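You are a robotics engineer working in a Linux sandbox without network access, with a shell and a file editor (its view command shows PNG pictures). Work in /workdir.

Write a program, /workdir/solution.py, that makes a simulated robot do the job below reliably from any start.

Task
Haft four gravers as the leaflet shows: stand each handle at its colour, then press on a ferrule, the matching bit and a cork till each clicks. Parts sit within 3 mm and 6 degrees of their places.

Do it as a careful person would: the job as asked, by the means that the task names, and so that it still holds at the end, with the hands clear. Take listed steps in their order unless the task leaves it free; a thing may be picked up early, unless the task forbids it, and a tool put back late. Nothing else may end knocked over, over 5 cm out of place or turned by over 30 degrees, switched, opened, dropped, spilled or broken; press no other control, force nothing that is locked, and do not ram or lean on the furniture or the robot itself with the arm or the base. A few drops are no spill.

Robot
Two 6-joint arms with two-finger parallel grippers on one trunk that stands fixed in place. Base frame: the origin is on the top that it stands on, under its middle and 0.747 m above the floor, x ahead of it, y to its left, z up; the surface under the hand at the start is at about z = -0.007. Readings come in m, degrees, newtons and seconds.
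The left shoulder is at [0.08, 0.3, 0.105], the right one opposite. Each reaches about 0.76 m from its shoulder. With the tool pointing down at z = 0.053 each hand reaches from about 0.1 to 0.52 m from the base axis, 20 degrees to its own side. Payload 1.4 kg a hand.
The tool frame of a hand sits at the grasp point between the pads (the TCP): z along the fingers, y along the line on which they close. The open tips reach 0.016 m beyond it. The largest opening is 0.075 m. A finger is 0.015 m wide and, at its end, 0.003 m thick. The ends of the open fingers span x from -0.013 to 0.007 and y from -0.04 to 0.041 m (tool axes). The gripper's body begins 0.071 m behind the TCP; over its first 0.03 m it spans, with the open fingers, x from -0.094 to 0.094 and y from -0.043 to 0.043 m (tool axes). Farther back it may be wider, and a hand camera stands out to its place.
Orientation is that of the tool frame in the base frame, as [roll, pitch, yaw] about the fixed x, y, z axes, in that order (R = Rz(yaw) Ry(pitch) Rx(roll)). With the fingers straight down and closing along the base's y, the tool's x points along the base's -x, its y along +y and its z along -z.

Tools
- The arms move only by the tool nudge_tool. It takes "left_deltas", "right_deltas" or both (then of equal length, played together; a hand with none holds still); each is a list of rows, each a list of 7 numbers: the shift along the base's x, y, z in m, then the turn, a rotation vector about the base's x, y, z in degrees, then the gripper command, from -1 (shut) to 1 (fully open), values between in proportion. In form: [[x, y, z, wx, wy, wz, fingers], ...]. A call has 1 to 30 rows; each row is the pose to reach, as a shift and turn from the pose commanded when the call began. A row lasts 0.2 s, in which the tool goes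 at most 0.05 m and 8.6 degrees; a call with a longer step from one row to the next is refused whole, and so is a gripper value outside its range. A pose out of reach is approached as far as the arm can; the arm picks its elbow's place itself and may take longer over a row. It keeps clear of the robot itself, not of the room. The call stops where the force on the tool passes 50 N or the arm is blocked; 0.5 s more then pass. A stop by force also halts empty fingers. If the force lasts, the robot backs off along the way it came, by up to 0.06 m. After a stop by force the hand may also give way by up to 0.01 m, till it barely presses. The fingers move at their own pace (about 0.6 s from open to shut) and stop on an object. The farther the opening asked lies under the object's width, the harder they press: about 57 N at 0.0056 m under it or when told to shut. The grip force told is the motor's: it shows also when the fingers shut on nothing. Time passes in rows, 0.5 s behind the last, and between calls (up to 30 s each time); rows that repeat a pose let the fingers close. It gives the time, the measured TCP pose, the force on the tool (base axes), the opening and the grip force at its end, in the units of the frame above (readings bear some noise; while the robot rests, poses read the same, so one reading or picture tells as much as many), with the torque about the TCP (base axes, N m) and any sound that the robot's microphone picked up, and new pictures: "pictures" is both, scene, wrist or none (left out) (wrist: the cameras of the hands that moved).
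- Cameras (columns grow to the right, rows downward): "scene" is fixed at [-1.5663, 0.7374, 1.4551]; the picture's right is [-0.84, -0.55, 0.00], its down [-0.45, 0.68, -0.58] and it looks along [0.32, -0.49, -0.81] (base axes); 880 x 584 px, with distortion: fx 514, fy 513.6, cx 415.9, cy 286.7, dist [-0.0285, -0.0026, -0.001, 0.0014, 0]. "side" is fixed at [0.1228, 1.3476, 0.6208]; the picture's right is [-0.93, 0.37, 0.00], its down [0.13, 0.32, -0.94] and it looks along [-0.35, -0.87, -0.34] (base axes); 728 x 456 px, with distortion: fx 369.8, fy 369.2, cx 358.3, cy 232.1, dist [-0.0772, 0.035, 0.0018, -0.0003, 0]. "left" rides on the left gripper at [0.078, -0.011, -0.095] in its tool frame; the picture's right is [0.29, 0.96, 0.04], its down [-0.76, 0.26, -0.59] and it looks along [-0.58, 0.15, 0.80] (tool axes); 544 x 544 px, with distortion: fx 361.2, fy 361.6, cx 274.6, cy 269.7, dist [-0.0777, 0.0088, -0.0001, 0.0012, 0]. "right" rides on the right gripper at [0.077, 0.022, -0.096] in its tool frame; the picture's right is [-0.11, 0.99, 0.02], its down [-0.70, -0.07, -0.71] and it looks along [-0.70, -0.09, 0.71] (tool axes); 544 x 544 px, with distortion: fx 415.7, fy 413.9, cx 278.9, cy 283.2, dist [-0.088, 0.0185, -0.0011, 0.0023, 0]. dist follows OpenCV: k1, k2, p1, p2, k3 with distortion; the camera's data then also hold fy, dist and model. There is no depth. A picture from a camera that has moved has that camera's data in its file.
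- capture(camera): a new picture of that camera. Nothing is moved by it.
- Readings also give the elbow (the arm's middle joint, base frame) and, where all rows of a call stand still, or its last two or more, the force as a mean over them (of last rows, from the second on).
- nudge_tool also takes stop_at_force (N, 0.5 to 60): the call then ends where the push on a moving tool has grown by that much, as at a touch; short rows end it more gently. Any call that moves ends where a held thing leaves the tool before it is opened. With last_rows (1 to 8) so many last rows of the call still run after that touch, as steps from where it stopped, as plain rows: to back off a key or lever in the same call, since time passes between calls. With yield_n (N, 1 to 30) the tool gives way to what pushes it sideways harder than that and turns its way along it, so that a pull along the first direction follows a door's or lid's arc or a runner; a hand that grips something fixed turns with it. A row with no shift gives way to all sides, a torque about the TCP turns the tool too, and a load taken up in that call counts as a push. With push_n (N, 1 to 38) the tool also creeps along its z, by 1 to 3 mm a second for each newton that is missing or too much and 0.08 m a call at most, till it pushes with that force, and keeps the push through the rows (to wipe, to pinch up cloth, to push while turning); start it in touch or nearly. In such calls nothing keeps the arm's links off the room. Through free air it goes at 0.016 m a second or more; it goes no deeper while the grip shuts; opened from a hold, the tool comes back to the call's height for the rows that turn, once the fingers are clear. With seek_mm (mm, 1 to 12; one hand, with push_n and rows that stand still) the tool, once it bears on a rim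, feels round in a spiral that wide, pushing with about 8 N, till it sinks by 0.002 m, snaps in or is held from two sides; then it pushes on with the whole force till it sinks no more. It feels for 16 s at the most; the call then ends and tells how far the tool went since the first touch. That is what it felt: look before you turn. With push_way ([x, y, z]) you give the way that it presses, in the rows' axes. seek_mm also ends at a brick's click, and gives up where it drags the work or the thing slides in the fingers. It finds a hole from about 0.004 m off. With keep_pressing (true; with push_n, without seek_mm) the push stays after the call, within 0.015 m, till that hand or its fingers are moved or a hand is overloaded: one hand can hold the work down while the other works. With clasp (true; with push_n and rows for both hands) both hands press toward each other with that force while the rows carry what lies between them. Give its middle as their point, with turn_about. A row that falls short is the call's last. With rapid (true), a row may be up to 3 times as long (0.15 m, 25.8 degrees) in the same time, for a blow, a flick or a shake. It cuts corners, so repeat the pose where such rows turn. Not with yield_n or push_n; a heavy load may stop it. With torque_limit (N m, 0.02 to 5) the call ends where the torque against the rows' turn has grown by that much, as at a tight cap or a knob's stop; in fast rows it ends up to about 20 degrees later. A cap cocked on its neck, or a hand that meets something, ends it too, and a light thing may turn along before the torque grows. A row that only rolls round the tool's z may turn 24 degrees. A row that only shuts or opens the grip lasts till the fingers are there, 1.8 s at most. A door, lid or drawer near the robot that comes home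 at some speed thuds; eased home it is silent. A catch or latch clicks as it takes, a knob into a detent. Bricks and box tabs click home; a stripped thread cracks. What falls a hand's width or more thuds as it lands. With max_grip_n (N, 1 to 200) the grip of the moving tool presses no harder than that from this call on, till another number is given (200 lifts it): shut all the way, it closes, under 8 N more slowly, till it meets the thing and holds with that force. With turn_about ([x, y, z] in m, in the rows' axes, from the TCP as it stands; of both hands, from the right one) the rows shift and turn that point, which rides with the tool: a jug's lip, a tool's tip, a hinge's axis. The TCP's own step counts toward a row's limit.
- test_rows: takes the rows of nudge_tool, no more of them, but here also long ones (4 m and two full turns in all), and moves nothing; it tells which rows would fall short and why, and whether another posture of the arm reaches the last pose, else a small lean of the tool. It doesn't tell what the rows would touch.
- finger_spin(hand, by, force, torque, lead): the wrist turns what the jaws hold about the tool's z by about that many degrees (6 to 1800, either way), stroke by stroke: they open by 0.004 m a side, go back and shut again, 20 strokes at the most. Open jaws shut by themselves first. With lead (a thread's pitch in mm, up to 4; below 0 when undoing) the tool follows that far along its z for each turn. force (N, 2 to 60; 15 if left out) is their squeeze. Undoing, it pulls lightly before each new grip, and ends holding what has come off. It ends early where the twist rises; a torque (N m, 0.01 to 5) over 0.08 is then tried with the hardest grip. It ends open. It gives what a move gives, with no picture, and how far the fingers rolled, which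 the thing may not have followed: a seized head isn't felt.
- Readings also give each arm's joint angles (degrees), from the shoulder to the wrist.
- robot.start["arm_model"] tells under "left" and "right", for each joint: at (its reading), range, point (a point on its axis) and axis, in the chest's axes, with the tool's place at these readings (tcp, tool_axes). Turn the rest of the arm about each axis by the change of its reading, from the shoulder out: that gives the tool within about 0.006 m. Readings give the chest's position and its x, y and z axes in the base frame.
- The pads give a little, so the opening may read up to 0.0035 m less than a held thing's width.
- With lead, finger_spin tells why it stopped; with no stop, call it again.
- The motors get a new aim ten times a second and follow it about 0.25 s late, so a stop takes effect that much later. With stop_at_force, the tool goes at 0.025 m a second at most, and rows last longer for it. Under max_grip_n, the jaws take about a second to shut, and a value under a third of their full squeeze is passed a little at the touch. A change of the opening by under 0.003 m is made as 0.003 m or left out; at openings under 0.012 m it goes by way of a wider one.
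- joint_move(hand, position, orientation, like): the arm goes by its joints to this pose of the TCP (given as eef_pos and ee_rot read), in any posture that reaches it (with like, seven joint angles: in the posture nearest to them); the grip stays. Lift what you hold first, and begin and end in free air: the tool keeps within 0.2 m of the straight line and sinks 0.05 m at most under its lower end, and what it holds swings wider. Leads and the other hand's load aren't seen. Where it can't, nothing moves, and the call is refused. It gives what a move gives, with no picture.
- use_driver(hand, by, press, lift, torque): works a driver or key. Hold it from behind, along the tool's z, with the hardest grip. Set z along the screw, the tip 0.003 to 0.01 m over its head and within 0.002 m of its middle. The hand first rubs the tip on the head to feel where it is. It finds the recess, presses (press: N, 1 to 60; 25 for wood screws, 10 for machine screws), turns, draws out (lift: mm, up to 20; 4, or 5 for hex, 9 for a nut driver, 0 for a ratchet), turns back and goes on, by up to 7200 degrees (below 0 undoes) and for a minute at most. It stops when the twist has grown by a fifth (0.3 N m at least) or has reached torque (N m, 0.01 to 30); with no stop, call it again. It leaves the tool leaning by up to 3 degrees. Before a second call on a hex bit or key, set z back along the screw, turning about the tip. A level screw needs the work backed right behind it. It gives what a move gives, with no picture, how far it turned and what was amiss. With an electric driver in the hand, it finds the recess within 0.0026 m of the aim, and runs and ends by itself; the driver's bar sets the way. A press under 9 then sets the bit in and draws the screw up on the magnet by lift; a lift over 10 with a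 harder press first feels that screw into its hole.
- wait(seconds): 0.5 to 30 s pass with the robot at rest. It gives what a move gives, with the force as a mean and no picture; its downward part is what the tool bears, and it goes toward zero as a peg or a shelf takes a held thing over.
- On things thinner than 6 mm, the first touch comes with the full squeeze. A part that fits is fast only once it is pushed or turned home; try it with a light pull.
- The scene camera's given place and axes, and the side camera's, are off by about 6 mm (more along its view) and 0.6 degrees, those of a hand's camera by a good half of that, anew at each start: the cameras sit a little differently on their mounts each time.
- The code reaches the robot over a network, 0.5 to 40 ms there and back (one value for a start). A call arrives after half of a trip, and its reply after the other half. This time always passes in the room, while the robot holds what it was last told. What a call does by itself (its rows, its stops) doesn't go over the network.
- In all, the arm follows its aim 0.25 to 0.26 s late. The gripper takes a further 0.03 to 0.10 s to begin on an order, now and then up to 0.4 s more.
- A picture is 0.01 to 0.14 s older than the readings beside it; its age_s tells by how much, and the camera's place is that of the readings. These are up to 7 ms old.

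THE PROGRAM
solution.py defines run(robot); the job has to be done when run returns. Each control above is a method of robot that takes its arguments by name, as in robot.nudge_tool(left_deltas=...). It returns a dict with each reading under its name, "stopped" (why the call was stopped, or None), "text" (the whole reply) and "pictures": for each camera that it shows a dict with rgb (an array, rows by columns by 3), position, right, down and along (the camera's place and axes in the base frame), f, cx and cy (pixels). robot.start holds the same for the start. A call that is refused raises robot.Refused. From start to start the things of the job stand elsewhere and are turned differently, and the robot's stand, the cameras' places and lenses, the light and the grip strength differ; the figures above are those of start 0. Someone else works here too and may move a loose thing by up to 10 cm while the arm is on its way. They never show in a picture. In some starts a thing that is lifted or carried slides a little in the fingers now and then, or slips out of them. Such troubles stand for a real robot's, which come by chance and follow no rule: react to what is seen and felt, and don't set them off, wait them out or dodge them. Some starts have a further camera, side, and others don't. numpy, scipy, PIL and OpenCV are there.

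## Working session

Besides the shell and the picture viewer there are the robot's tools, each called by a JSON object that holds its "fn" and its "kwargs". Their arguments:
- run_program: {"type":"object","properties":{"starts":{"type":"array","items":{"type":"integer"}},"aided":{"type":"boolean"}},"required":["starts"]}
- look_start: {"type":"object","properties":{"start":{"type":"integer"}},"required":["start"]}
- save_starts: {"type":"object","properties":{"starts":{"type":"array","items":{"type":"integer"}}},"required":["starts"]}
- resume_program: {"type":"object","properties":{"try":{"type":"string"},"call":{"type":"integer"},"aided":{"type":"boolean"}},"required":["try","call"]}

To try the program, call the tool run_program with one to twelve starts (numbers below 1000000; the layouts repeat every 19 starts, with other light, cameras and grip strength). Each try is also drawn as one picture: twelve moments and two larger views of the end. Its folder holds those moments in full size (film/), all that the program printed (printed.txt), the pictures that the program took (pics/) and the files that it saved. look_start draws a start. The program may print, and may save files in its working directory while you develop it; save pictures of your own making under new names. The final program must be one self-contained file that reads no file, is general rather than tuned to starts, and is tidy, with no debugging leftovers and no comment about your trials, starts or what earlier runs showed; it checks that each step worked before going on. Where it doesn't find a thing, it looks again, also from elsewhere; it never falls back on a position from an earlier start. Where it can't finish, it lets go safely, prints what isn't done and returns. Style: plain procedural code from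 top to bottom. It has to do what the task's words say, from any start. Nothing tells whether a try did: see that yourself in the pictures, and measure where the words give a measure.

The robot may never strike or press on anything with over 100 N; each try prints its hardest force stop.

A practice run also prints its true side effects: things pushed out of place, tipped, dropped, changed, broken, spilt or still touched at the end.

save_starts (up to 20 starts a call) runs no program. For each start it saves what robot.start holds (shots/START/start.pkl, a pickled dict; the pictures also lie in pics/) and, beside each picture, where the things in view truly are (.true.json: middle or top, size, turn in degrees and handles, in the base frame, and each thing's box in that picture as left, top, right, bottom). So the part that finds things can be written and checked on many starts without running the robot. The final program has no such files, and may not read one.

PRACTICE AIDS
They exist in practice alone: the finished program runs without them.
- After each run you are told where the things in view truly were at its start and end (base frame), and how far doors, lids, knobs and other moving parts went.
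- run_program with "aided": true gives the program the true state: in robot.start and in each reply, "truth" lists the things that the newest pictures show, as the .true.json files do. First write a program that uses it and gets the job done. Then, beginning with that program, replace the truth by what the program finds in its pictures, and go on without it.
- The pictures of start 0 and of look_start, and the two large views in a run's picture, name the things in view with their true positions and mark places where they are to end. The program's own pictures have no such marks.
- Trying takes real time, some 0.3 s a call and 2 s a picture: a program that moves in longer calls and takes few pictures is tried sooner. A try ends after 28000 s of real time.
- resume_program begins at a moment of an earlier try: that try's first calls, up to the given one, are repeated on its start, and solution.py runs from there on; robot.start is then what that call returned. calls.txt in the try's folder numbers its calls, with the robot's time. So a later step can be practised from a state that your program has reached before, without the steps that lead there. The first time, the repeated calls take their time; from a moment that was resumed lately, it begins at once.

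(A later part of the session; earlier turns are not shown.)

```bash
cd /workdir && cat mk.sh; cat st.py; wc -l src/*; cat src/p7_task.py
```

```text
cd /workdir; if [ "$1" = final ]; then cat src/p*.py > solution.py; else cat src/p*.py dev.py > solution.py; fi; python -m pyflakes solution.py 2>/dev/null | grep -v "redefinition of unused '_'" ; python -c "import ast;ast.parse(open('solution.py').read())"; wc -l solution.py
import sys,glob,re
for d in sorted(glob.glob('/workdir/runs/%s_*'%sys.argv[1]),key=lambda d:int(d.split('start')[-1])):
    try: T=open(d+'/say.txt').read()
    except: print(d,'no log'); continue
    c=lambda k:T.count(k); end=[l for l in T.split('\n') if ' END ' in l]
    jam={}; kind=''
    for l in T.split('\n'):
        m=re.search(r' PICK (?:\w+ )?(handle|ferrule|bit|cork)',l)
        if m: kind=m[1][0]
        if ' JAM ' in l: jam[kind]=jam.get(kind,0)+1
    print(d.split('start')[-1].rjust(6),end[0] if end else '-',' '.join('%s:%d'%(n,c(k)) for n,k in (('CRASH','CRASH'),('REFUSED','REFUSED'),('hole','HOLE'),('pickfail','PICK FAILED'),('lose','LOSE'),('down','goal None'),('early','EARLY'),('thud','thud'),('slip','left the tool'),('stop','stopped in'),('oor','out of reach'),('noroute','NO ROUTE'),('noplan','NO PLAN'),('reachf','REACH FAILED'),('hlost','HOLDER LOST')) if c(k)),'jam',jam)
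  351 src/p1_geom.py
  268 src/p2_vision.py
  107 src/p3_model.py
  247 src/p4_find.py
  183 src/p5_motion.py
  329 src/p6_plan.py
  432 src/p7_task.py
 1917 total


# ---------------------------------------------------------------- looking

def is_fitted(part):
    return any(part is other for stack in job["stacks"] for other in stack)


def loose_parts():
    return [part for part in job["parts"] if part["pose"] is not None and not is_fitted(part)]


def missing_parts():
    return [part for part in job["parts"] if part["pose"] is None]


def something_moved():
    return not job["holder_known"] or any(not part["sought"] for part in missing_parts())


def is_gone(fit):
    return fit["sought"] > 45 and fit["share"] < 0.25


def look(hand):
    """Take a picture. It corrects the arm's errors, the holder's place and the hold, and shows which parts are gone."""
    arm, view = job[hand], photograph(hand)
    if arm["held"]:
        arm["held"]["pose"] = tool_pose(hand) @ arm["hold"]
    locate(view, fixed_solids()[3:] + other_solids())
    watched = loose_parts()
    if job["holder_known"]:
        doubt_anew(0, level_spread(MM, 0.6 * DEG))
        fit = fix_on(view, "holder", holder_edges(job["holder"]), other_solids(), 30)
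        job["holder_known"] = fit["sought"] < 100 or fit["share"] > 0.4
        watched += [stack[-1] for stack in job["stacks"] if stack and fit["share"] > LEAST_SHARE]
    view["tool"] = view["camera"] @ np.linalg.inv(arm["mount"])
    for part in watched:
        if part is arm["held"]:
            measure_hold(hand, view)
        elif is_gone(fit_part(part, part["pose"], spread(2 * MM, 2 * DEG), [view])):
            lose(part)
    return view


def centred(hold):
    """The nearest hold that lies squarely between the pads."""
    axis = hold[:3, 2]
    square = unit(axis * ([0, 1, 0] if abs(axis[1]) > 0.7 else [1, 0, 1]))
    return frame(hold[:3, 3] * [1, 0, 1], turn(np.cross(axis, square)) @ hold[:3, :3])


def suits_opening(hand, kind, hold):
    return -4 * MM < job[hand]["width"] - grip_on(kind, hold)[0] < 1.5 * MM


def likely_holds(hand):
    """The hold as it was or, if the fingers lost the part and caught it again, as it may be now."""
    arm, hold = job[hand], centred(job[hand]["hold"])
    down = -np.sign((tool_pose(hand) @ hold)[2, 2]) * UP
    slid = [hold @ frame(way * slide * down) for way in (1, -1) for slide in np.arange(3, 80, 6) * MM]
    return [other for other in slid if arm["caught"] and suits_opening(hand, arm["held"]["kind"], other)] or [hold]


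def measure_hold(hand, view):
    """Refine the hold by the view. The part may also have slid or swung between the pads."""
    part, holds, tool = job[hand]["held"], likely_holds(hand), view["tool"]
    narrow, wide = (turned_spread(spread([shift, 0.2 * MM, shift], np.array([0.6, angle, 0.6]) * DEG), tool[:3, :3])
                    for shift, angle in ((0.5 * MM, 1.2), (4 * MM, 10)))
    best = fit_part(part, tool @ holds[0], narrow, [view])
    for swing in np.array([0, 20, -20, 40, -40]) * DEG:
        for hold in holds if swing == 0 or best["share"] < 0.45 else []:
            guess = tool @ twist_frame(swing * np.eye(6)[4], PAD_POINTS[0]) @ hold
            fit = fit_part(part, fit_part(part, guess, wide, [view])["pose"], narrow, [view])
            if fit["share"] > max(0.45, best["share"] + 0.15) and fit["found"] > best["found"] + 4:
                best = fit
    part["pose"] = best["pose"]
    if part["kind"] == "cork":
        orient_cork(part, [view])
    job[hand].update(hold=np.linalg.inv(tool) @ part["pose"], caught=False)


def measure_loose(part, view):
    """Refine a loose part's place by the view. Tells whether it is still there."""
    fit = fit_part(part, part["pose"], spread([2.5 * MM, 2.5 * MM, 0.4 * MM], np.array([1, 1, 4]) * DEG), [view])
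    if fit["sought"] > 25 and fit["share"] < 0.38:
        lose(part)
        return False
    part["pose"] = fit["pose"]
    if part["kind"] == "cork":
        orient_cork(part, [view])
    return True


def as_read(view):
    """Turns places that the view shows into places as the arm's readings have them."""
    return true_tool(view["hand"], view["joints"], view["way"]) @ np.linalg.inv(view["tool"])


def viewpoints(hand, points, weights):
    """Joint readings in free air from which the camera looks down on the points, and how well it shows each."""
    random, count, mount = job["random"], 5000, job[hand]["mount"]
    axes = turn(random.normal(0, [0.4, 0.4, 0], (count, 3))) @ turn(random.uniform(-np.pi, np.pi, (count, 1)) * UP) * [1, -1, -1]
    targets = random.normal(random.choice(points, count, p=weights / weights.sum()), [0.05, 0.05, 0])
    tools = frame(targets - random.uniform(0.25, 0.38, (count, 1)) * axes[..., 2], axes) @ np.linalg.inv(mount)
    tools = tools[(joint_room(joints_for(hand, tools)) > 3 * DEG) & (tools[:, 2, 3] > table_height() + 0.15)][:80]
    for tool in tools[clearance(hand, tools, obstacles(hand)) >= TRAVEL_ROOM] if len(tools) else []:
        view = dict(job[hand]["view"], camera=tool @ mount)
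        eye = view["camera"][:3, 3]
        shown = in_picture(view, project(view, points), 30) & ~behind_fingers(view, points, 5 * MM)
        shown &= ~hidden_by(fixed_solids()[2:] + other_solids(), eye, points)
        yield hand, joints_for(hand, tool), eye, shown * np.minimum(1, 0.28 / np.linalg.norm(points - eye, axis=1)) ** 2


def find_hole(cork):
    """Look at a cork's ends till it is plain which one has the hole."""
    for _ in range(3):
        if cork["pose"] is None or cork["hole"] > 0.5 or something_moved():
            return
        ends = point_on("cork", cork["pose"], np.array([[-1.5], [24.7]]))
        choices = [(shown.max() * (unit(eye - ends.mean(0)) @ cork["pose"][:3, 2]) ** 2, hand, joints)
                   for side in SIDE for hand, joints, eye, shown in viewpoints(side, ends, np.ones(2))]
        if choices:
            _, hand, joints = max(choices, key=lambda choice: choice[0])
            if take_turn(hand) and travel(hand, joints):
                view = look(hand)
                if cork["pose"] is not None:
                    measure_loose(cork, view)


def find_on_gravers(views):
    """Look for the missing parts where they belong: one that slips may fall into place."""
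    for part in missing_parts():
        for index, stack in enumerate(job["stacks"]):
            seat = seat_pose(part["kind"], index)
            if part["pose"] is None and len(stack) == level_of(part["kind"]):
                fit = fit_part(part, seat, spread([MM, MM, 3 * MM], 2 * DEG), nearest_views(views, seat[:3, 3], 5))
                if fit["found"] > 90 and fit["share"] > LEAST_SHARE:
                    part["pose"] = fit["pose"]
                    if part["home"] == index:
                        stack.append(part)


def search(views=()):
    """Look from one place after another till the holder and the missing parts are found. Tells whether they are."""
    views, points = list(views), over_ground(TABLE[::8, ::8].reshape(-1, 3), 10 * MM)
    points = points[distances(fixed_solids()[4:], points, MM) > 0]
    seen = np.zeros(len(points))
    for leniency in np.linspace(0, 0.08, SEARCH_VIEWS):
        centres = [(job["board"][:3, 3], 0.3) if part["last"] is None else (part["last"], 0.08) for part in missing_parts()]
        centres += [] if job["holder_known"] else [(job["holder"][:3, 3], 0.12)]
        if not centres:
            break
        weights = 0.4 ** seen * sum(size / (size ** 2 + ((points - centre)[:, :2] ** 2).sum(1)) ** 2 for centre, size in centres)
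        eyes = np.array([UP] + [view["camera"][:3, 3] for view in views])
        hands = [hand for hand in SIDE if not job[OTHER[hand]]["held"]]
        choices = [choice for hand in hands for choice in viewpoints(hand, points, weights)]
        if not choices:
            continue
        merits = [shown @ weights * min(np.linalg.norm(eyes - eye, axis=1).min() + 0.05, 0.17) * (0.85 if is_parked(hand) else 1)
                  for hand, _, eye, shown in choices]
        hand, joints, _, shown = choices[np.argmax(merits)]
        if take_turn(hand) and travel(hand, joints):
            views.append(look(hand))
            seen += shown
            if len(views) > 1 and (job["holder_known"] or find_holder(views)):
                find_parts(views, leniency)
                find_on_gravers(views)
    for part in missing_parts():
        part["sought"] = True
    return job["holder_known"] and not missing_parts()


def survey():
    """Look the table over with both hands, and find all that is on it."""
    views = []
    for aside in (0, 12 * DEG):
        for hand in SIDE:
            rise(hand, 0.04)
            for joints in [PARKED, *(SURVEY - aside * np.eye(6)[0]), PARKED]:
                if follow(hand, paced(hand, [job[hand]["joints"], joints], 36 * MM)) and joints is not PARKED:
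                    views.append(photograph(hand))
        if calibrate(views):
            find_parts(views)
            search(views)
            return True
    return False


# ---------------------------------------------------------------- picking up and fitting

def descend(hand, tool):
    """Come down exactly onto this pose of the tool."""
    goal = carry(tool, PAD_POINTS[0])
    if not reach(hand, shifted(tool, GAP * way_out(tool)), 10 * MM, 3 * MM):
        return False
    trim(hand, PAD_POINTS[0], goal, 0.6 * MM)
    return all(carry(tool_pose(hand), PAD_POINTS[0])[2] < goal[2] + MM or lower(hand, PAD_POINTS[0], goal[2]) for _ in range(2))


def pick_up(plan):
    """Grip the part where a close look shows it, and lift it. Tells whether it is in the hand."""
    hand, part = plan["hand"], plan["part"]
    arm, kind, planned = job[hand], part["kind"], part["pose"]
    hold = np.linalg.inv(plan["tool"]) @ planned
    way = way_out(plan["tool"])
    arm["opening"] = plan["opening"]
    if not (take_turn(hand) and travel(hand, joints_for(hand, shifted(plan["tool"], hover_height(kind, hold, plan["tool"]) * way)))):
        return False
    view = look(hand)
    if something_moved() or not measure_loose(part, view) or not is_near(part["pose"], planned, 3.5 * MM, 12 * DEG):
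        return False
    tool = as_read(view) @ part["pose"] @ np.linalg.inv(hold)
    if descend(hand, tool):
        set_fingers(hand, 0)
        arm["hold"] = np.linalg.inv(tool_pose(hand)) @ as_read(view) @ part["pose"]
        if suits_opening(hand, kind, hold):
            arm.update(held=part, caught=False)
            rise(hand, 40 * MM)
            look(hand)
            return arm["held"] is not None
    set_fingers(hand, plan["opening"])
    rise(hand, hover_height(kind, hold, plan["tool"]))
    lose(part)
    return False


def release(hand, opening):
    lift = hover_height(job[hand]["held"]["kind"], job[hand]["hold"], tool_pose(hand))
    part = let_go(hand)
    set_fingers(hand, opening)
    rise(hand, lift)
    return part


def upright(hand, stance, foot):
    """The tool's pose nearest to `stance` at which the held part stands upright with its foot at `foot`."""
    arm = job[hand]
    axes = turn(np.cross(stance[:3, :3] @ arm["hold"][:3, 2], UP)) @ stance[:3, :3]
    return frame(foot - axes @ point_on(arm["held"]["kind"], arm["hold"], 0), axes)


def full_depth(kind):
    return (SHAPES[kind]["mouth"] - SHAPES[kind]["seat"]) * job["mm"]


def mouth_for(kind, index):
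    return point_on(kind, seat_pose(kind, index), 0) + full_depth(kind) * UP


def top_of(base, index, view):
    """The top of this graver's handle or bit by the arm's readings; None if the view shows that it is gone."""
    doubt = spread([0.8 * MM, 0.8 * MM, 0.15 * MM] if view["located"] else 1.5 * MM, 0.5 * DEG)
    fit = fit_part(base, seat_pose(base["kind"], index), doubt, [view])
    if is_gone(fit):
        job["holder_known"] = False
        return None
    if fit["share"] > 0.4:
        base["pose"] = fit["pose"]
    return carry(as_read(view) @ base["pose"], length_of(base["kind"]) / 2 * UP)


def sight_mouth(hand, index):
    """Look where the held part's foot has to meet the graver; None if the part or the graver has shifted much."""
    arm, hold = job[hand], job[hand]["hold"]
    view = look(hand)
    stack = job["stacks"][index]
    if not (arm["held"] and job["holder_known"] and len(stack) == level_of(arm["held"]["kind"])
            and is_near(arm["hold"], hold, 3 * MM, 8 * DEG)):
        return None
    return top_of(stack[::2][-1], index, view) if stack else carry(as_read(view), mouth_for("handle", index))


def bear_down(hand, local, mouth, force, sink=0.0):
    """Press the tool's point `local` on, and steer it back if it leans off the graver's line. Gives its depth."""
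    point = carry(tool_pose(hand), local)
    aside = (point - mouth) * [1, 1, 0]
    back = 0.7 * max(np.linalg.norm(aside) - (0.8 + 0.15 * force) * MM, 0)
    push(hand, point, force, -back * unit(aside) - sink * UP)
    return mouth[2] - carry(tool_pose(hand), local)[2]


def press(hand, local, mouth, most_depth, most_force):
    """Sink the tool's point `local` into the mouth and press, harder step by step, till it clicks.

    What bears on a rim, or goes past the graver, is not forced. Gives the depth that was reached.
    """
    held, clicks, depth = job[hand]["held"], job["clicks"], 0
    trim(hand, local, mouth, 0.3 * MM)
    lower(hand, local, mouth[2] - 3.5 * MM)
    for force in (1, 1, 2, 3, *range(6, most_force + 1, 4)):
        depth = bear_down(hand, local, mouth, force, np.clip(most_depth - depth, 0, 5 * MM if force < 6 else 2 * MM))
        borne = job[hand]["held"] is held and not job["reply"]["stopped"] and depth < most_depth + (3 + 0.8 * force) * MM
        if job["clicks"] > clicks or depth < 2.5 * MM or not borne:
            break
    for share in (0.4, 0.1, 0) if borne and force > 3 else (0,):
        depth = bear_down(hand, local, mouth, share * force)
    return depth


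def is_in(hand, mouth, depth, clicks):
    """Whether the held part has clicked since that count, or is at least in so far that it may be let go."""
    arm, kind = job[hand], job[hand]["held"]["kind"]
    if kind == "handle":
        return depth > full_depth(kind) - 3 * MM
    if job["clicks"] > clicks or depth < 5 * MM:
        return job["clicks"] > clicks
    look(hand)
    offset = point_on(kind, tool_pose(hand) @ arm["hold"], 0) - mouth
    return arm["held"] and 5 * MM < -offset[2] < full_depth(kind) + 3 * MM and np.linalg.norm(offset[:2]) < 4 * MM


def fit_to_graver(hand, goal, attempt):
    """Tells whether the held part could be brought onto the goal's graver."""
    arm, index, stance = job[hand], goal["index"], goal["tool"]
    kind, clicks, depth = arm["held"]["kind"], job["clicks"], 0
    if (stance @ arm["hold"])[2, 2] < 0:
        arm["hold"] = arm["hold"] * [1, -1, -1, 1]
    if not travel(hand, joints_for(hand, upright(hand, stance, mouth_for(kind, index) + 20 * MM * UP))):
        return False
    mouth = sight_mouth(hand, index)
    away = unit((stance @ arm["mount"])[:3, 2] * [1, 1, 0])
    for along, across in AIM_OFFSETS * (1 + 0.5 * attempt) * SHAPES[kind]["leeway"] * MM:
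        if mouth is None or not arm["held"] or not reach(hand, upright(hand, stance, mouth + GAP * UP), 10 * MM, 2 * MM):
            return False
        mouth = sight_mouth(hand, index)
        if mouth is not None and is_near(tool_pose(hand), upright(hand, stance, mouth + GAP * UP), 4.5 * MM, 2.5 * DEG):
            if kind == "ferrule":
                # The later it touched the rim, the nearer to the camera it is than it looks.
                along += 0.65 * np.clip(depth + 0.25 * MM, -1.5 * MM, 2.5 * MM)
            aim = mouth + along * away + across * np.cross(UP, away)
            depth = press(hand, point_on(kind, arm["hold"], 0), aim, full_depth(kind), 0 if kind == "handle" else MOST_FORCE)
            if arm["held"] and is_in(hand, mouth, depth, clicks):
                return True
    return False


def tamp(hand, index):
    """Press with the fingertips on the rim of a ferrule that sits on its handle."""
    handle, axes = job["stacks"][index][0], tool_pose(hand)[:3, :3]
    corner = TIP_CORNERS[(TIP_CORNERS @ axes[2]).argmin()]
    set_fingers(hand, TAMP_OPENING * job["mm"])
    for _ in range(2):
        top = top_of(handle, index, look(hand))
        if top is None or something_moved() or not reach(hand, frame(top + 2 * GAP * UP - axes @ corner, axes), 10 * MM, 2 * MM):
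            return
    press(hand, corner, top + GAP * UP, GAP, MOST_FORCE)
    rise(hand, 36 * MM)


def leave_on_graver(hand, goal, clicks):
    """Let go of the part, see to it that it has clicked since that count, and check that it stays.

    A ferrule may slide in the grip before it clicks. It is then tamped, and failing that fitted anew.
    """
    part, index = release(hand, goal["opening"]), goal["index"]
    kind = part["kind"]
    part["pose"] = seat_pose(kind, index)
    for _ in range(3):
        if kind == "ferrule" and job["clicks"] == clicks and not something_moved():
            tamp(hand, index)
    part["home"] = index if kind == "handle" or job["clicks"] > clicks else None
    if part["pose"] is not None and (part["home"] == index or kind != "ferrule"):
        job["stacks"][index].append(part)
    look(hand)
    return is_fitted(part)


def put_down(hand, goal):
    """Set the held part on the felt. It has to be looked for afterwards, since it may roll or tip."""
    arm = job[hand]
    if np.isfinite(goal["cost"]):
        lift = hover_height(arm["held"]["kind"], arm["hold"], goal["tool"]) * way_out(goal["tool"])
        if travel(hand, joints_for(hand, shifted(goal["tool"], lift))) and descend(hand, shifted(goal["tool"], -1.5 * MM * UP)):
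            lose(release(hand, goal["opening"]))


def deliver(hand, may_fit):
    """Fit the held part to a graver and check it there, or else put it down. Tells whether it is fitted."""
    arm = job[hand]
    for attempt in range(5):
        if arm["held"] and arm["caught"]:
            look(hand)
        if not job["holder_known"]:
            search()
        if not arm["held"]:
            break
        goal, clicks = choose_goal(hand, may_fit and job["holder_known"] and attempt < 3), job["clicks"]
        if goal["index"] is None:
            put_down(hand, goal)
        elif fit_to_graver(hand, goal, attempt):
            return leave_on_graver(hand, goal, clicks)
        job["failures"].append(goal["tool"])
        rise(hand, 25 * MM)
    return False


# ---------------------------------------------------------------- the job

def haft_gravers():
    """Fit the parts kind by kind in the leaflet's order, till all are home or too much has gone wrong."""
    setbacks = 0
    while setbacks < MOST_SETBACKS and not all(map(is_fitted, job["parts"])) and not any(job[hand]["held"] for hand in SIDE):
        kind = next(part["kind"] for part in job["parts"] if not is_fitted(part))
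        for cork in loose_parts() if kind == "cork" else []:
            find_hole(cork)
        due = [part for part in loose_parts() if part["kind"] == kind]
        if something_moved() or not due:
            setbacks += 0 if search() else 4
            continue
        plan = plan_ahead(kind) or choose_pick(due)
        if not np.isfinite(plan["cost"]):
            lose(due[0])
            setbacks += 6
        elif not pick_up(plan):
            job["failures"].append(plan["tool"])
            setbacks += 1
        elif not deliver(plan["hand"], plan["part"]["kind"] == kind):
            setbacks += 1


def run(robot):
    begin(robot)
    if survey():
        haft_gravers()
        for hand in SIDE:
            deliver(hand, False)
            take_turn(OTHER[hand])
    else:
        print("The parts board and the holder were not found.")
    undone = [name_of(part) for part in job["parts"] if not is_fitted(part) or part["home"] is None]
    print("Not home: " + ", ".join(undone) if undone else "All four gravers are hafted.")
```

```bash
cd /workdir && grep -E "PICK|JAM|LOSE|goal|HOLE|stopped|END" runs/022_start41/say.txt | cut -c1-190 | tail -75
```

```text
242  goal 2 cost 2.4 phi 23 z(-30,23) y-0.0
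251  JAM tilt [ 0.3 -0.1] trim:(0.1 0.2 5.9|0) low:(0.4 0.2 -0.1|1) 1:(0.6 -0.0 -0.2|4) 0:(0.3 -0.2 0.1|2)
263  JAM tilt [ 0.1 -0.4] trim:(0.1 -0.7 6.1|0) low:(0.4 -0.2 -0.2|1) 1:(0.3 -0.3 -0.2|3) 0:(0.3 -0.3 0.0|1)
269  JAM tilt [ 0.1 -0.3] trim:(-0.3 0.0 5.5|0) low:(0.1 -0.1 -0.2|1) 1:(0.3 -0.4 -0.3|2) 0:(-0.0 -0.2 0.1|1)
289 PICK ferrule [-76  25   5] left cost 5.0 phi 24 z(-75,25) y-0.0 [18.1  6.4] t 494.3 plan 1s
299  goal None cost 9.2 phi 23 z(-60,23) y-0.0
309 LOSE ferrule [-47 172   6]
314 PICK ferrule [-47 172   6] left cost 4.9 phi 24 z(-90,24) y-0.0 [18.1  7.4] t 539.9 plan 1s
322  goal 3 cost 3.4 phi 23 z(-60,23) y-0.0
338  JAM tilt [-0.1 -0. ] trim:(0.3 -0.6 3.8|0) low:(0.7 -1.1 0.1|2) 1:(1.1 -1.6 -0.2|4) 0:(0.9 -1.5 0.3|-0)
357 PICK red bit [ -26 -190   48] left cost 5.1 phi 60 z(-75,60) y0.0 [ 8.7 16.2] t 603.9 plan 6s
364  goal 0 cost 4.2 phi 57 z(-0,57) y-0.0
379  JAM tilt [0.1 0.3] trim:(0.1 -0.1 5.3|-1) low:(0.8 0.3 -1.1|2) 1:(3.0 -1.0 -1.2|4) 0:(1.5 1.2 -2.7|-1)
387  JAM tilt [ 0.2 -0.1] trim:(-0.3 -0.3 6.7|-0) low:(0.4 -0.7 -1.1|1) 1:(3.3 -2.4 -0.9|4) 0:(1.0 0.2 -1.5|0)
404 PICK yellow bit [-101 -188   45] right cost 1.1 phi 12 z(-31,11) y-0.0 [ 8.7 19.2] t 679.0 plan 2s
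413  goal 3 cost 0.5 phi 9 z(30,9) y-0.0
436 PICK green bit [  26 -190   48] right cost 0.7 phi 12 z(-1,12) y-0.0 [ 8.9 21.1] t 732.2 plan 1s
445  goal 2 cost 0.6 phi 9 z(43,9) y-0.0
468 PICK blue bit [  78 -190   48] right cost 0.7 phi 12 z(-1,12) y-0.0 [ 8.9 21.1] t 780.2 plan 1s
476  goal 1 cost 0.6 phi 10 z(44,10) y-0.0
499 PICK cork [81 79 11] right cost 1.6 phi 24 z(89,24) y-0.0 [16.  13.3] t 827.3 plan 2s
507  goal 3 cost 1.0 phi 25 z(60,25) y-0.0
527 PICK cork [107   2   8] left cost 5.9 phi -60 z(-91,28) y0.0 [16.  11.8] t 870.9 plan 2s
538  goal 1 cost 5.6 phi -63 z(0,63) y0.0
558    !! ['stops so far: 1', 'stopped in row 4 (left hand): the arm was blocked; the commanded pose is now the measured one']
559  JAM tilt [-0.1 -0.4] trim:(-0.2 0.9 6.8|-1) low:(0.1 0.1 -3.2|0) 1:(-0.1 1.3 -10.5|1) 1:(0.1 0.7 -15.7|2) 2:(0.2 0.8 -16.2|4) 3:(0.4 1.8 -16.7|3) 6:(0.6 3.0 -18.1|8) 10:(1.0 4.1 -18.9|1
581  goal 0 cost 5.9 phi -63 z(-120,63) y-0.0
609  goal 2 cost 6.6 phi -63 z(0,63) y-0.0
638  goal None cost 9.9 phi -63 z(-136,27) y-0.0
654 LOSE cork [-42 170  12]
664 HOLE 0.0 -> 0.9 flipped
664 PICK cork [-36 156   8] left cost 5.3 phi 60 z(-141,27) y-0.0 [16.  10.8] t 1118.8 plan 2s
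667 LOSE cork [-36 156   8]
667  PICK FAILED 0.0276 
677 HOLE 0.2 -> 1.0 
677 PICK cork [-85 185   8] left cost 5.6 phi 60 z(-108,30) y0.0 [16.  10.8] t 1157.3 plan 1s
695  goal 1 cost 4.7 phi 68 z(-3,68) y-0.0
722  goal 2 cost 4.5 phi 63 z(-3,63) y0.0
754    !! ['stops so far: 2', 'stopped in row 7 (left hand): the arm was blocked; the commanded pose is now the measured one']
755  JAM tilt [-0.3 -0.8] trim:(0.1 0.3 2.0|1) low:(0.4 0.2 -3.5|-0) 1:(0.3 1.2 -12.0|0) 1:(3.3 -2.8 -15.7|4) 2:(4.3 -2.5 -15.9|4) 3:(3.6 -2.1 -15.7|4) 6:(2.1 -1.3 -17.3|5) 10:(1.7 -0.3 -18.
769  goal 0 cost 4.6 phi 63 z(-3,63) y0.0
786  JAM tilt [ 1.6 -1.1] trim:(-1.7 0.7 1.4|0) low:(-1.0 -1.3 0.0|3) 1:(0.4 -3.5 0.1|6) 0:(0.7 -2.5 -0.7|2)
801  JAM tilt [ 1.4 -0.2] trim:(-2.3 0.6 1.4|-1) low:(-1.7 0.3 -0.4|4) 1:(-0.2 -3.3 -0.0|4) 0:(-0.0 -2.8 -0.0|1)
826 PICK cork [ 23 141   8] left cost 8.2 phi -60 z(-15,34) y-0.0 [16.  13.8] t 1360.8 plan 8s
838  goal 2 cost 5.9 phi -55 z(-1,55) y-0.0
856  JAM tilt [-1.6 -0.7] trim:(-2.7 3.6 22.1|0) low:(-2.6 1.5 2.8|0) 1:(-2.7 0.5 2.8|1) 0:(-4.3 1.7 4.2|0)
878    !! ['stops so far: 3', 'stopped in row 5 (left hand): the arm was blocked; the commanded pose is now the measured one']
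879  JAM tilt [-1.5 -1.1] trim:(-0.5 3.0 14.8|-0) low:(-0.2 1.1 -0.9|-0) 1:(0.0 1.5 -10.7|0) 1:(-0.6 0.5 -13.0|1) 2:(-0.5 -0.1 -13.4|2) 3:(-0.8 -1.1 -14.0|3) 6:(-2.2 -1.7 -15.5|7) 10:(-3.6 -
897  goal 1 cost 6.9 phi -59 z(-2,59) y-0.0
924  goal 1 cost 8.1 phi -59 z(-2,59) y-0.0
951  goal None cost 11.5 phi -59 z(58,6) y-0.0
967 LOSE cork [-10 175  11]
977 HOLE 0.0 -> 0.8 flipped
977 PICK cork [-13 173   8] left cost 7.0 phi 72 z(45,22) y-0.0 [16.  14.3] t 1621.8 plan 1s
994  goal None cost 11.4 phi 98 z(-40,11) y-0.0
1010 LOSE cork [-16 174   7]
1019 HOLE 0.0 -> 0.5 
1019 PICK cork [-19 173   8] left cost 6.6 phi 72 z(179,15) y0.0 [16.  14.3] t 1696.3 plan 1s
1029  goal 2 cost 6.2 phi 71 z(-89,71) y0.0
1049 PICK cork [130 -59  -3] left cost 16.2 phi 103 z(-93,30) y1.0 [22.8  8. ] t 1751.2 plan 5s
1063  goal None cost 11.2 phi -120 z(-90,31) y1.0
1079 LOSE cork [-19 175   9]
1087 HOLE 0.1 -> 0.8 
1087 PICK cork [-26 176   9] left cost 7.4 phi 72 z(180,18) y-0.0 [16.  14.3] t 1831.2 plan 0s
1101  goal 1 cost 6.5 phi 70 z(2,70) y0.0
1138  JAM tilt [-0.7 -1.2] trim:(0.8 1.5 6.8|0) low:(1.8 0.9 0.4|2) 1:(3.8 -2.3 0.5|2) 0:(4.0 1.5 0.5|0)
1139  goal 1 cost 5.2 phi 64 z(-88,64) y-0.0
1155  JAM tilt [ 0.5 -0.2] trim:(-0.5 0.5 6.2|0) low:(1.6 -1.8 1.1|1) 1:(2.4 -2.8 1.2|1) 0:(-0.5 -1.3 1.1|1)
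1166  JAM tilt [ 0.8 -0.5] trim:(-1.2 1.0 9.4|-1) low:(2.8 -2.9 1.2|1) 1:(4.2 -4.4 1.3|2) 0:(2.1 -2.4 0.1|0)
1174  JAM tilt [0.  0.3] trim:(-1.1 1.2 7.9|0) low:(2.3 -2.0 0.7|0) 1:(4.1 -3.7 0.9|2) 0:(2.3 -2.1 1.1|0)
1188  JAM tilt [0.2 0.2] trim:(-0.9 1.0 6.9|0) low:(1.9 -1.9 1.4|1) 1:(3.5 -4.1 1.2|2) 0:(1.2 -2.2 0.8|0)
1200  JAM tilt [-0.1 -0.2] trim:(-1.2 0.7 6.3|-0) low:(0.8 -1.9 2.1|1) 1:(2.3 -3.3 1.8|2) 0:(1.3 -3.0 1.8|1)
1201  goal 1 cost 6.0 phi 64 z(-43,64) y0.0
1210  JAM tilt [-0.4 -0.2] trim:(-0.2 0.6 5.4|1) low:(1.1 -1.7 1.4|1) 1:(1.6 -3.2 1.2|2) 0:(1.3 -2.0 1.8|-0)
1234 END 2032.1 [4, 4, 4, 4] cpu 196
```

```bash
cd /workdir && cat dev.py; cat cj.py; cat m4.py
```

```text
# ---- dev only
import pickle,time,traceback
np.set_printoptions(precision=1,suppress=True,linewidth=220)
LOG=[]; SNAP={}; FITS=[]
def say(*a): print(len(LOG)-1,*a,file=open('say.txt','a'))
def slim(r):
    d=dict(r); d['pictures']={c:{k:v for k,v in p.items() if k!='rgb'} for c,p in r['pictures'].items()}; return d
class Spy:
    def __init__(s,r): s.r=r; s.start=r.start; s.Refused=r.Refused; LOG.append(slim(r.start))
    def nudge_tool(s,**k):
        try: r=s.r.nudge_tool(**k)
        except s.Refused as e: say('REFUSED',e); raise
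        d=slim(r); d['args']=k; d['before']={h:{n:np.copy(job[h][n]) for n in('aim','joints','bias','lag','way')} for h in SIDE}; LOG.append(d)
        x=[l for l in r['text'].split('\n') if not l.startswith(('left_','right_','chest','time_s','left joints','right joints','truth'))]
        if x: say('   !!',[l[:110] for l in x])
        return r
def snap(tag):
    J={k:v for k,v in job.items() if k not in('robot','reply')}
    for h in SIDE: J[h]={k:v for k,v in job[h].items() if k!='view'}
    SNAP[len(LOG)-1,tag]=pickle.dumps(J)
def wrap(name):
    def deco(f):
        old=globals()[name]; globals()[name]=lambda *a,**k: f(old,*a,**k)
    return deco
def onboard(p): return (carry(np.linalg.inv(job['board']),p)*1000).round().astype(int)
def desc(tool,hold):
    z=tool[:3,2]; return 'phi %.0f z(%.0f,%.0f) y%.1f'%(np.arctan2(-hold[0,2],-hold[2,2])/DEG,np.arctan2(z[1],z[0])/DEG,np.arccos(-z[2])/DEG,hold[1,2])
def tw(a,b): t=twist_between(a,b); return np.r_[t[:3]*1000,t[3:]/DEG]
@wrap('fit_part')
def _(old,part,pose,cov,views):
    f=old(part,pose,cov,views); FITS.append((part,pose,f)); del FITS[:-40]
    import sys; c=sys._getframe(2).f_code.co_name
    if c in('measure_loose','top_of','find_on_gravers'): say('   fit',c,name_of(part),f['found'],f['sought'],tw(pose,f['pose']))
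    if c=='look' and f['sought']>45 and f['share']<.4: say('   weak',name_of(part),onboard(pose[:3,3]),f['found'],f['sought'])
    return f
FIX=[]
@wrap('fix_on')
def _(old,view,name,*a):
    f=old(view,name,*a); FIX.append('%s %d/%d'%(name[0],f['found'],f['sought'])); return f
@wrap('look')
def _(old,h):
    snap('look'); FIX.clear(); H=job['holder']; v=old(h); say('  look',h[0],*FIX,'res',tw(tool_pose(h),v['tool'])[:3],'H',tw(H,job['holder'])[[0,1,5]],'' if job['holder_known'] else 'HOLDER LOST'); return v
@wrap('measure_hold')
def _(old,h,v):
    b=job[h]['hold']; FITS.clear(); old(h,v); say('   hold',['%d/%d'%(f['found'],f['sought']) for _,_,f in FITS[::2]],tw(b,job[h]['hold']),'%.1f'%job[h]['held']['hole'] if job[h]['held']['kind']=='cork' else '')
@wrap('lose')
def _(old,p): say('LOSE',name_of(p),onboard(p['pose'][:3,3])); old(p)
@wrap('calibrate')
def _(old,V):
    ok=old(V); say('calibrated',ok,job['board'][:3,3]*1000,'%.1f'%(job['mm']*483000),''.join('01'[v['located']] for v in V),job['sockets'],tw(job['board'],job['holder'])[[0,1,5]],onboard(job['leaflet'][:3,3]) if ok else ''); return ok
@wrap('find_parts')
def _(old,V,*a):
    M=missing_parts(); t=time.process_time(); snap('find'); SNAP[len(LOG)-1,'views']=pickle.dumps([{k:x for k,x in v.items() if k!='image'} for v in V]); old(V,*a)
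    for p in M:
        if p['pose'] is not None: say('  found',name_of(p),onboard(p['pose'][:3,3]),(p['pose'][:3,3]*1000).round(),p['pose'][:3,2],'%.1f'%p['hole'] if p['kind']=='cork' else '')
    say(' find',len(V),'views %.0fs'%(time.process_time()-t),'missing',[name_of(p) for p in missing_parts()])
@wrap('photograph')
def _(old,h): v=old(h); v['i']=len(LOG)-1; return v
@wrap('search')
def _(old,*a): say('SEARCH',[name_of(p) for p in missing_parts()],job['holder_known']); return old(*a)
@wrap('find_hole')
def _(old,c):
    b=c['hole']; P=c['pose']; old(c)
    if b!=c['hole']: say('HOLE %.1f -> %.1f'%(b,c['hole']),'lost' if c['pose'] is None else 'flipped' if c['pose'][:3,2]@P[:3,2]<0 else '')
@wrap('plan_ahead')
def _(old,k):
    snap('plan'); job['t0']=time.process_time(); p=old(k)
    if p: say('EARLY')
    return p
@wrap('choose_pick')
def _(old,P):
    p=old(P)
    if np.isinf(p['cost']): say('NO PLAN',[(name_of(q),onboard(q['pose'][:3,3])) for q in P])
    return p
@wrap('pick_up')
def _(old,plan):
    p=plan['part']; h=plan['hand']; hold=np.linalg.inv(plan['tool'])@p['pose']
    say('PICK',name_of(p),onboard(p['pose'][:3,3]),h,'cost %.1f'%plan['cost'],desc(plan['tool'],hold),np.array(grip_on(p['kind'],hold))*1000,'t',job['reply']['time_s'],'plan %.0fs'%(time.process_time()-job['t0']))
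    ok=old(plan); say(' picked' if ok else ' PICK FAILED',job[h]['width'],tw(hold,job[h]['hold']) if ok else ''); return ok
@wrap('choose_goal')
def _(old,h,m):
    snap('goal'); g=old(h,m); say(' goal',g['index'],'cost %.1f'%g['cost'],desc(g['tool'],job[h]['hold'])); return g
@wrap('route')
def _(old,h,q):
    r=old(h,q)
    if not r or min(x for _,x in r)<.005: snap('route'); say('  route' if r else '  NO ROUTE',h[0],[int(x*1000) for _,x in r],(q/DEG).tolist() if not r else '')
    return r
@wrap('reach')
def _(old,h,*a):
    ok=old(h,*a)
    if not ok: say('  REACH FAILED',job[h]['joints']/DEG)
    return ok
TR=[]
def note(h,tag):
    if TR:
        d=(carry(tool_pose(h),TR[0][0])-TR[0][1])*1000; TR.append('%s:(%.1f %.1f %.1f|%.0f)'%(tag,*d,job['reply'][h+'_ft_force'][2]))
@wrap('trim')
def _(old,h,*a): r=old(h,*a); note(h,'trim'); return r
@wrap('push')
def _(old,h,pt,f,*a):
    if len(TR)==2: note(h,'low')
    r=old(h,pt,f,*a); note(h,'%.0f%s'%(f,'*'*('heard' in job['reply']))); return r
FORCE_TAMP=False
@wrap('press')
def _(old,h,l,m,d,f):
    held=job[h]['held']
    TR[:]=[(l,m)]; tilt=(tool_pose(h)@job[h]['hold'])[:2,2]/DEG; r=old(h,l,m,d,0 if held and FORCE_TAMP else f); say(' TAMP' if not held else ' HOME' if '*' in ''.join(TR[1:]) or (f==0 and r>d-.003) else ' JAM','tilt',tilt,*TR[1:]); TR.clear(); return r
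@wrap('run')
def _(old,robot):
    try: old(Spy(robot))
    except Exception: print(traceback.format_exc()[-200:]); say('CRASH',traceback.format_exc())
    finally:
        snap('end'); say('END',LOG[-1]['time_s'],[len(s) for s in job['stacks']],'cpu %.0f'%time.process_time()); pickle.dump((LOG,SNAP),open('log.pkl','wb'))
import re,glob,sys
for d in sorted(glob.glob('runs/01[2-9]_*')+glob.glob('runs/02*')):
    if d[5:8] in('013','014') or d[5:8]<sys.argv[3] or d.endswith(('016_start36','016_start41')): continue
    try: T=open(d+'/say.txt').read().split('\n')
    except: continue
    B=[];kind=''
    for l in T+[' PICK handle']:
        m=re.search(r' PICK (?:\w+ )?(handle|ferrule|bit|cork)',l)
        if m:
            if kind==sys.argv[1] and sum(' JAM ' in x for x in B)>=int(sys.argv[2]): print(d); print('\n'.join(x[:135] for x in B))
            kind=m[1]; B=[]
        if ' JAM ' in l or ' HOME ' in l or ' goal ' in l: B.append(l)
from rp import *
ims=[]
for a in sys.argv[1:]:
    run,i=a.split(':'); L,S=load(run); T=open(glob.glob('runs/'+run)[0]+'/say.txt').read().split('\n')
    j=[int(l.split()[0]) for l in T if ' JAM ' in l and int(l.split()[0])>int(i)][0]; i=max(k for k in R['F'] if k<j)
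    v=relook(i); h=v['hand']; p=job[h]['held']; foot=point_on(p['kind'],p['pose'],0)
    idx=int(np.argmin([np.linalg.norm(mouth_for(p['kind'],k)-foot) for k in range(4)])); st=job['stacks'][idx]; P=[pedges(p,v)]
    if st: b=st[::2][-1]; top_of(b,idx,v); P.append(pedges(b,v)); print(a,i,'top vs seat',(point_on(b['kind'],b['pose'],SHAPES[b['kind']]['wall'][-1][0])-mouth_for(p['kind'],idx))*1000,'eye',(v['camera'][:3,3]-foot)*1000)
    u=project(v,foot[None])[0]; w=140
    im=dict(v,image=255*(np.clip(v['image'],0,255)/255)**.6)
    ims.append(ov(im,np.vstack(P),(int(u[0]-w/2),int(u[1]-w/2),w),3))
while len(ims)%3: ims.append(ims[0]*0)
cv2.imwrite('v/m.png',np.vstack([np.hstack(ims[k:k+3]) for k in range(0,len(ims),3)])[:,:,::-1])
```

```bash
cd /workdir && awk '$1>=527 && $1<=640' runs/022_start41/say.txt | cut -c1-330
```

```text
527   look r b 119/122 h 56/56 res [0.1 0.  0.1] H [-0.1 -0.  -0. ] 
527 PICK cork [107   2   8] left cost 5.9 phi -60 z(-91,28) y0.0 [16.  11.8] t 870.9 plan 2s
530   look l b 78/78 h 31/31 res [ 0.1  0.1 -0.2] H [ 0.4 -0.   0. ] 
530    fit measure_loose cork 50 74 [ 0.   0.1  0.  -0.3  0.  -1.7]
538    hold ['28/47', '39/46'] [-0.2  0.9  0.4 -0.1 -2.8 -0.2] 8.0
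538   look l b 79/79 h 32/32 res [-0.3  0.1 -0.2] H [ 0. -0. -0.] 
538  picked 0.0148 [ 0.4  0.  -1.  -0.3 -3.   0.2]
538  goal 1 cost 5.6 phi -63 z(0,63) y0.0
541    hold ['40/47', '40/47'] [ 0.1 -0.1  0.1 -0.   0.3 -0. ] 11.9
541   look l b 206/210 h 52/53 res [0.9 0.2 0.3] H [-0.5  0.5 -0.1] 
541    fit top_of blue bit 0 7 [0. 0. 0. 0. 0. 0.]
543    hold ['40/47', '40/47'] [ 0.   0.   0.  -0.   0.2 -0. ] 15.8
543   look l b 218/221 h 62/62 res [0.8 0.5 0.3] H [ 0.1 -0.   0. ] 
543    fit top_of blue bit 21 23 [ 0.3  0.6  0.  -0.1  0.1 -0. ]
558    !! ['stops so far: 1', 'stopped in row 4 (left hand): the arm was blocked; the commanded pose is now the measured one']
559    !! ['stops so far: 1']
559  JAM tilt [-0.1 -0.4] trim:(-0.2 0.9 6.8|-1) low:(0.1 0.1 -3.2|0) 1:(-0.1 1.3 -10.5|1) 1:(0.1 0.7 -15.7|2) 2:(0.2 0.8 -16.2|4) 3:(0.4 1.8 -16.7|3) 6:(0.6 3.0 -18.1|8) 10:(1.0 4.1 -18.9|11) 14:(1.4 4.5 -19.3|15) 18:(1.8 5.0 -19.7|18) 22:(1.7 5.7 -21.4|22) 26:(0.8 5.0 -25.1|25) 30:(0.6 4.1 -25.9|28) 34:(-3.3 2.4 -13.4|0) 0:(-0
560    !! ['stops so far: 1']
560    hold ['41/47', '41/47'] [ 0.  -0.  -0.  -0.  -0.2 -0.1] 19.6
560   look l b 160/162 h 37/53 res [ 1.1 -0.6  0.7] H [-1.1  0.4  0. ] 
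561    !! ['stops so far: 1']
562    !! ['stops so far: 1']
563    !! ['stops so far: 1']
564    !! ['stops so far: 1']
564    hold ['38/47', '39/47'] [ 0.   0.  -0.   0.  -0.1  0. ] 23.5
564   look l b 215/219 h 67/68 res [-0.   0.4 -0. ] H [ 1.5 -0.3  0. ] 
564    fit top_of blue bit 25 35 [ 0.3  1.1 -0.  -0.1  0.1 -0. ]
565    !! ['stops so far: 1']
566    !! ['stops so far: 1']
567    !! ['stops so far: 1']
568    !! ['stops so far: 1']
568    hold ['38/47', '39/47'] [ 0.  0. -0.  0. -0.  0.] 27.3
568   look l b 216/219 h 68/69 res [ 0.3  0.4 -0. ] H [-0.1  0.  -0. ] 
568    fit top_of blue bit 8 40 [ 0.2  0.7 -0.  -0.  -0.   0. ]
569    !! ['stops so far: 1']
570    !! ['stops so far: 1']
571    !! ['stops so far: 1']
572    !! ['stops so far: 1']
572    hold ['39/47', '41/47'] [ 0.  0. -0. -0.  0. -0.] 31.2
572   look l b 215/218 h 65/66 res [ 0.1  0.6 -0.2] H [-0.1 -0.1  0. ] 
572    fit top_of blue bit 23 29 [ 0.4  1.2 -0.  -0.2  0.1 -0. ]
573    !! ['stops so far: 1']
574    !! ['stops so far: 1']
575    !! ['stops so far: 1']
576    !! ['stops so far: 1']
576    hold ['39/47', '40/47'] [ 0. -0. -0. -0.  0. -0.] 35.0
576   look l b 215/220 h 66/68 res [0.4 0.2 0. ] H [-0.1  0.2 -0. ] 
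576    fit top_of blue bit 21 59 [-0.   0.1 -0.  -0.1  0.1  0. ]
577    !! ['stops so far: 1']
578    !! ['stops so far: 1']
579    !! ['stops so far: 1']
580    !! ['stops so far: 1']
580    hold ['36/43', '37/43'] [ 0.  -0.   0.   0.   0.1  0. ] 38.9
580   look l b 215/219 h 66/67 res [ 0.   0.4 -0.1] H [ 0.  -0.2  0. ] 
580    fit top_of blue bit 11 44 [-0.1  0.4 -0.  -0.  -0.  -0. ]
581    !! ['stops so far: 1']
581  goal 0 cost 5.9 phi -63 z(-120,63) y-0.0
582    !! ['stops so far: 1']
583    !! ['stops so far: 1']
584    !! ['stops so far: 1']
584    hold ['41/47', '41/47'] [-0.   0.  -0.  -0.  -0.2 -0. ] 42.7
584   look l b 283/283 h 86/89 res [-1.1  0.2  0.3] H [ 0.2 -0.1  0.1] 
584    fit top_of red bit 17 18 [-0.1 -0.   0.   0.  -0.  -0. ]
585    !! ['stops so far: 1']
586    !! ['stops so far: 1']
587    !! ['stops so far: 1']
588    !! ['stops so far: 1']
588    hold ['39/47', '39/47'] [ 0.  -0.  -0.  -0.   0.1 -0. ] 46.6
588   look l b 291/294 h 75/80 res [-1.1  0.2  0.5] H [-0.  0. -0.] 
588    fit top_of red bit 44 53 [-0.2 -0.1  0.   0.  -0.   0. ]
589    !! ['stops so far: 1']
590    !! ['stops so far: 1']
591    !! ['stops so far: 1']
592    !! ['stops so far: 1']
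592    hold ['41/47', '41/47'] [ 0.  -0.   0.   0.   0.1  0.1] 50.4
592   look l b 295/296 h 75/80 res [-0.8  0.1  0.3] H [ 0.  -0.1 -0. ] 
592    fit top_of red bit 45 59 [-0.9  0.3  0.  -0.3 -0.2  0. ]
593    !! ['stops so far: 1']
594    !! ['stops so far: 1']
595    !! ['stops so far: 1']
596    !! ['stops so far: 1']
596    hold ['40/47', '40/47'] [ 0.   0.   0.  -0.   0.1 -0. ] 54.3
596   look l b 289/292 h 75/81 res [-0.5  0.3  0.1] H [ 0.  0. -0.] 
596    fit top_of red bit 18 51 [-0.5  0.6  0.   0.2  0.1  0. ]
597    !! ['stops so far: 1']
598    !! ['stops so far: 1']
599    !! ['stops so far: 1']
600    !! ['stops so far: 1']
600    hold ['40/47', '40/47'] [-0.   0.  -0.  -0.  -0.1 -0. ] 58.2
600   look l b 287/289 h 77/84 res [-0.4  0.3  0.1] H [-0.   0.1  0. ] 
600    fit top_of red bit 17 46 [-0.6  0.8  0.   0.2  0.1 -0. ]
601    !! ['stops so far: 1']
602    !! ['stops so far: 1']
603    !! ['stops so far: 1']
604    !! ['stops so far: 1']
604    hold ['40/47', '41/47'] [-0.  -0.  -0.  -0.  -0.2 -0. ] 62.0
604   look l b 281/284 h 81/85 res [-0.4  0.3  0.1] H [-0. -0.  0.] 
604    fit top_of red bit 24 33 [-0.5  0.3  0.  -0.1 -0.   0. ]
605    !! ['stops so far: 1']
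606    !! ['stops so far: 1']
607    !! ['stops so far: 1']
608    !! ['stops so far: 1']
608    hold ['39/47', '39/47'] [ 0. -0. -0.  0.  0.  0.] 65.9
608   look l b 279/279 h 84/88 res [-0.5  0.3  0. ] H [-0.  -0.1  0. ] 
608    fit top_of red bit 23 26 [-1.   0.9  0.  -0.1 -0.1  0. ]
609    !! ['stops so far: 1']
609  goal 2 cost 6.6 phi -63 z(0,63) y-0.0
609   route l [16, 25, 2] 
610    !! ['stops so far: 1']
611    !! ['stops so far: 1']
612    !! ['stops so far: 1']
613    !! ['stops so far: 1']
613    hold ['38/47', '38/47'] [-0. -0. -0. -0.  0. -0.] 69.7
613   look l b 218/221 h 70/70 res [-0.4 -0.3 -0.1] H [ 0.1  0.6 -0.1] 
613    fit top_of green bit 50 80 [ 0.8  0.2  0.  -0.   0.2 -0. ]
614    !! ['stops so far: 1']
615    !! ['stops so far: 1']
616    !! ['stops so far: 1']
617    !! ['stops so far: 1']
617    hold ['37/47', '38/47'] [-0.  -0.  -0.   0.  -0.1  0. ] 73.6
617   look l b 208/212 h 69/69 res [ 0.  -0.4  0.2] H [ 0.1 -0.1  0.1] 
617    fit top_of green bit 42 58 [ 0.8  0.3  0.  -0.1  0.2 -0. ]
618    !! ['stops so far: 1']
619    !! ['stops so far: 1']
620    !! ['stops so far: 1']
621    !! ['stops so far: 1']
621    hold ['36/47', '37/47'] [ 0. -0.  0. -0.  0. -0.] 77.5
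621   look l b 207/211 h 69/69 res [-0.3 -0.2  0. ] H [ 0.  -0.2  0. ] 
621    fit top_of green bit 34 42 [ 0.7  0.3  0.  -0.1  0.2 -0. ]
622    !! ['stops so far: 1']
623    !! ['stops so far: 1']
624    !! ['stops so far: 1']
625    !! ['stops so far: 1']
625    hold ['38/47', '40/47'] [-0.  -0.  -0.   0.  -0.1  0. ] 81.3
625   look l b 205/211 h 69/69 res [-0.4 -0.2 -0.1] H [-0.1  0.1 -0. ] 
625    fit top_of green bit 27 33 [ 0.6  0.3  0.  -0.1  0.1 -0. ]
626    !! ['stops so far: 1']
627    !! ['stops so far: 1']
628    !! ['stops so far: 1']
629    !! ['stops so far: 1']
629    hold ['37/47', '37/47'] [ 0. -0. -0. -0.  0. -0.] 85.2
629   look l b 205/210 h 69/69 res [-0.4 -0.  -0.1] H [-0.1 -0.1 -0. ] 
629    fit top_of green bit 28 33 [ 0.6  0.3  0.  -0.1  0.2 -0. ]
630    !! ['stops so far: 1']
631    !! ['stops so far: 1']
632    !! ['stops so far: 1']
633    !! ['stops so far: 1']
633    hold ['37/47', '38/47'] [ 0.  -0.   0.   0.   0.1  0. ] 89.0
633   look l b 208/213 h 72/72 res [-0.3 -0.  -0.1] H [0.  0.1 0. ] 
633    fit top_of green bit 31 39 [ 0.6  0.1  0.  -0.1  0.2 -0. ]
634    !! ['stops so far: 1']
635    !! ['stops so far: 1']
636    !! ['stops so far: 1']
637    !! ['stops so far: 1']
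637    hold ['37/47', '37/47'] [ 0.  0. -0.  0.  0.  0.] 92.9
637   look l b 207/211 h 68/69 res [-0.3  0.  -0.1] H [-0.  -0.2 -0. ] 
637    fit top_of green bit 27 30 [ 0.6  0.3  0.  -0.1  0.1 -0. ]
638    !! ['stops so far: 1']
638  goal None cost 9.9 phi -63 z(-136,27) y-0.0
639    !! ['stops so far: 1']
640    !! ['stops so far: 1']
```

```bash
cd /workdir && python m4.py 022_start41:540 022_start41:730 022_start41:770 022_start41:840 022_start41:860 022_start41:1160 2>&1 | tail; cat rp.py
```

```text
022_start41:540 543 top vs seat [0.32 0.68 0.  ] eye [-56.37  20.27 145.4 ]
022_start41:730 736 top vs seat [-0.6   0.61  0.22] eye [-137.12  -14.92  -13.97]
022_start41:770 775 top vs seat [-0.39  0.59  0.32] eye [-138.23  -12.33  -10.08]
022_start41:840 845 top vs seat [0.53 0.01 0.  ] eye [-47.27  21.72 139.09]
022_start41:860 860 top vs seat [0.38 0.09 0.  ] eye [-47.02  21.11 139.25]
022_start41:1160 1159 top vs seat [1.66 0.12 0.03] eye [-27.66 142.12 -15.23]
import lib
from lib import *
R={}
def load(run):
    d=glob.glob('/workdir/runs/'+run)[0]; L,S=pickle.load(open(d+'/log.pkl','rb'))
    F=sorted((f for f in glob.glob(d+'/pics/*.png') if '/000_' not in f),key=lambda f:int(f.split('/')[-1].split('_')[0]))
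    I=[i for i,r in enumerate(L) if i and r['pictures']]; assert len(I)==len(F),(len(I),len(F))
    R.update(L=L,S=S,F=dict(zip(I,F))); return L,S
def img(i): return np.ascontiguousarray(cv2.imread(R['F'][i])[:,:,::-1])
def restore(i,tag):
    k=max(k for k in R['S'] if k[1]==tag and k[0]<=i); job.clear(); job.update(pickle.loads(R['S'][k])); [job[h].setdefault('caught',False) for h in SIDE]; return k
def raw(i):
    r=R['L'][i]; h=list(r['pictures'])[0]; r=dict(r,pictures={h:dict(r['pictures'][h],rgb=img(i))})
    v=make_view(r,h); v['image']*=job[h]['gain']; q=solve_joints(h,read_tool(r,h)); b=r['before'][h]
    return dict(v,joints=q,way=np.clip(b['way']+(q-b['joints'])/(.15*DEG),-1,1),i=i)
def before_look(i):
    restore(i-1,'look'); v=raw(i); job[v['hand']].update(joints=v['joints'],way=v['way'],width=v['width'],view=v); return v
def relook(i):
    v=before_look(i); lib.photograph=lambda h:v; return look(v['hand'])
def find_views(i):
    k=restore(i,'find'); V=pickle.loads(R['S'][k[0],'views'])
    return [dict(v,image=raw(v['i'])['image']) for v in V]
def onboard(p): return (carry(np.linalg.inv(job['board']),p)*1000).round().astype(int)
def tw(a,b): t=twist_between(a,b); return np.r_[t[:3]*1000,t[3:]/DEG]
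def ov(v,pts,box=None,z=1): return overlay(dict(v,image=np.clip(v['image'],0,255)),pts,box,z)
def pedges(p,v,pose=None): return visible_edges(v,part_edges(p,p['pose'] if pose is None else pose,v['camera'][:3,3]),fixed_solids()[1:]+other_solids(p))[1][:,:3]
class Fake:
    def __init__(s,L): s.start=L[0]
def survey_views(n=12):
    begin(Fake(R['L'])); V=[]
    for i in sorted(R['F'])[:n]: V.append(raw(i))
    return V
```

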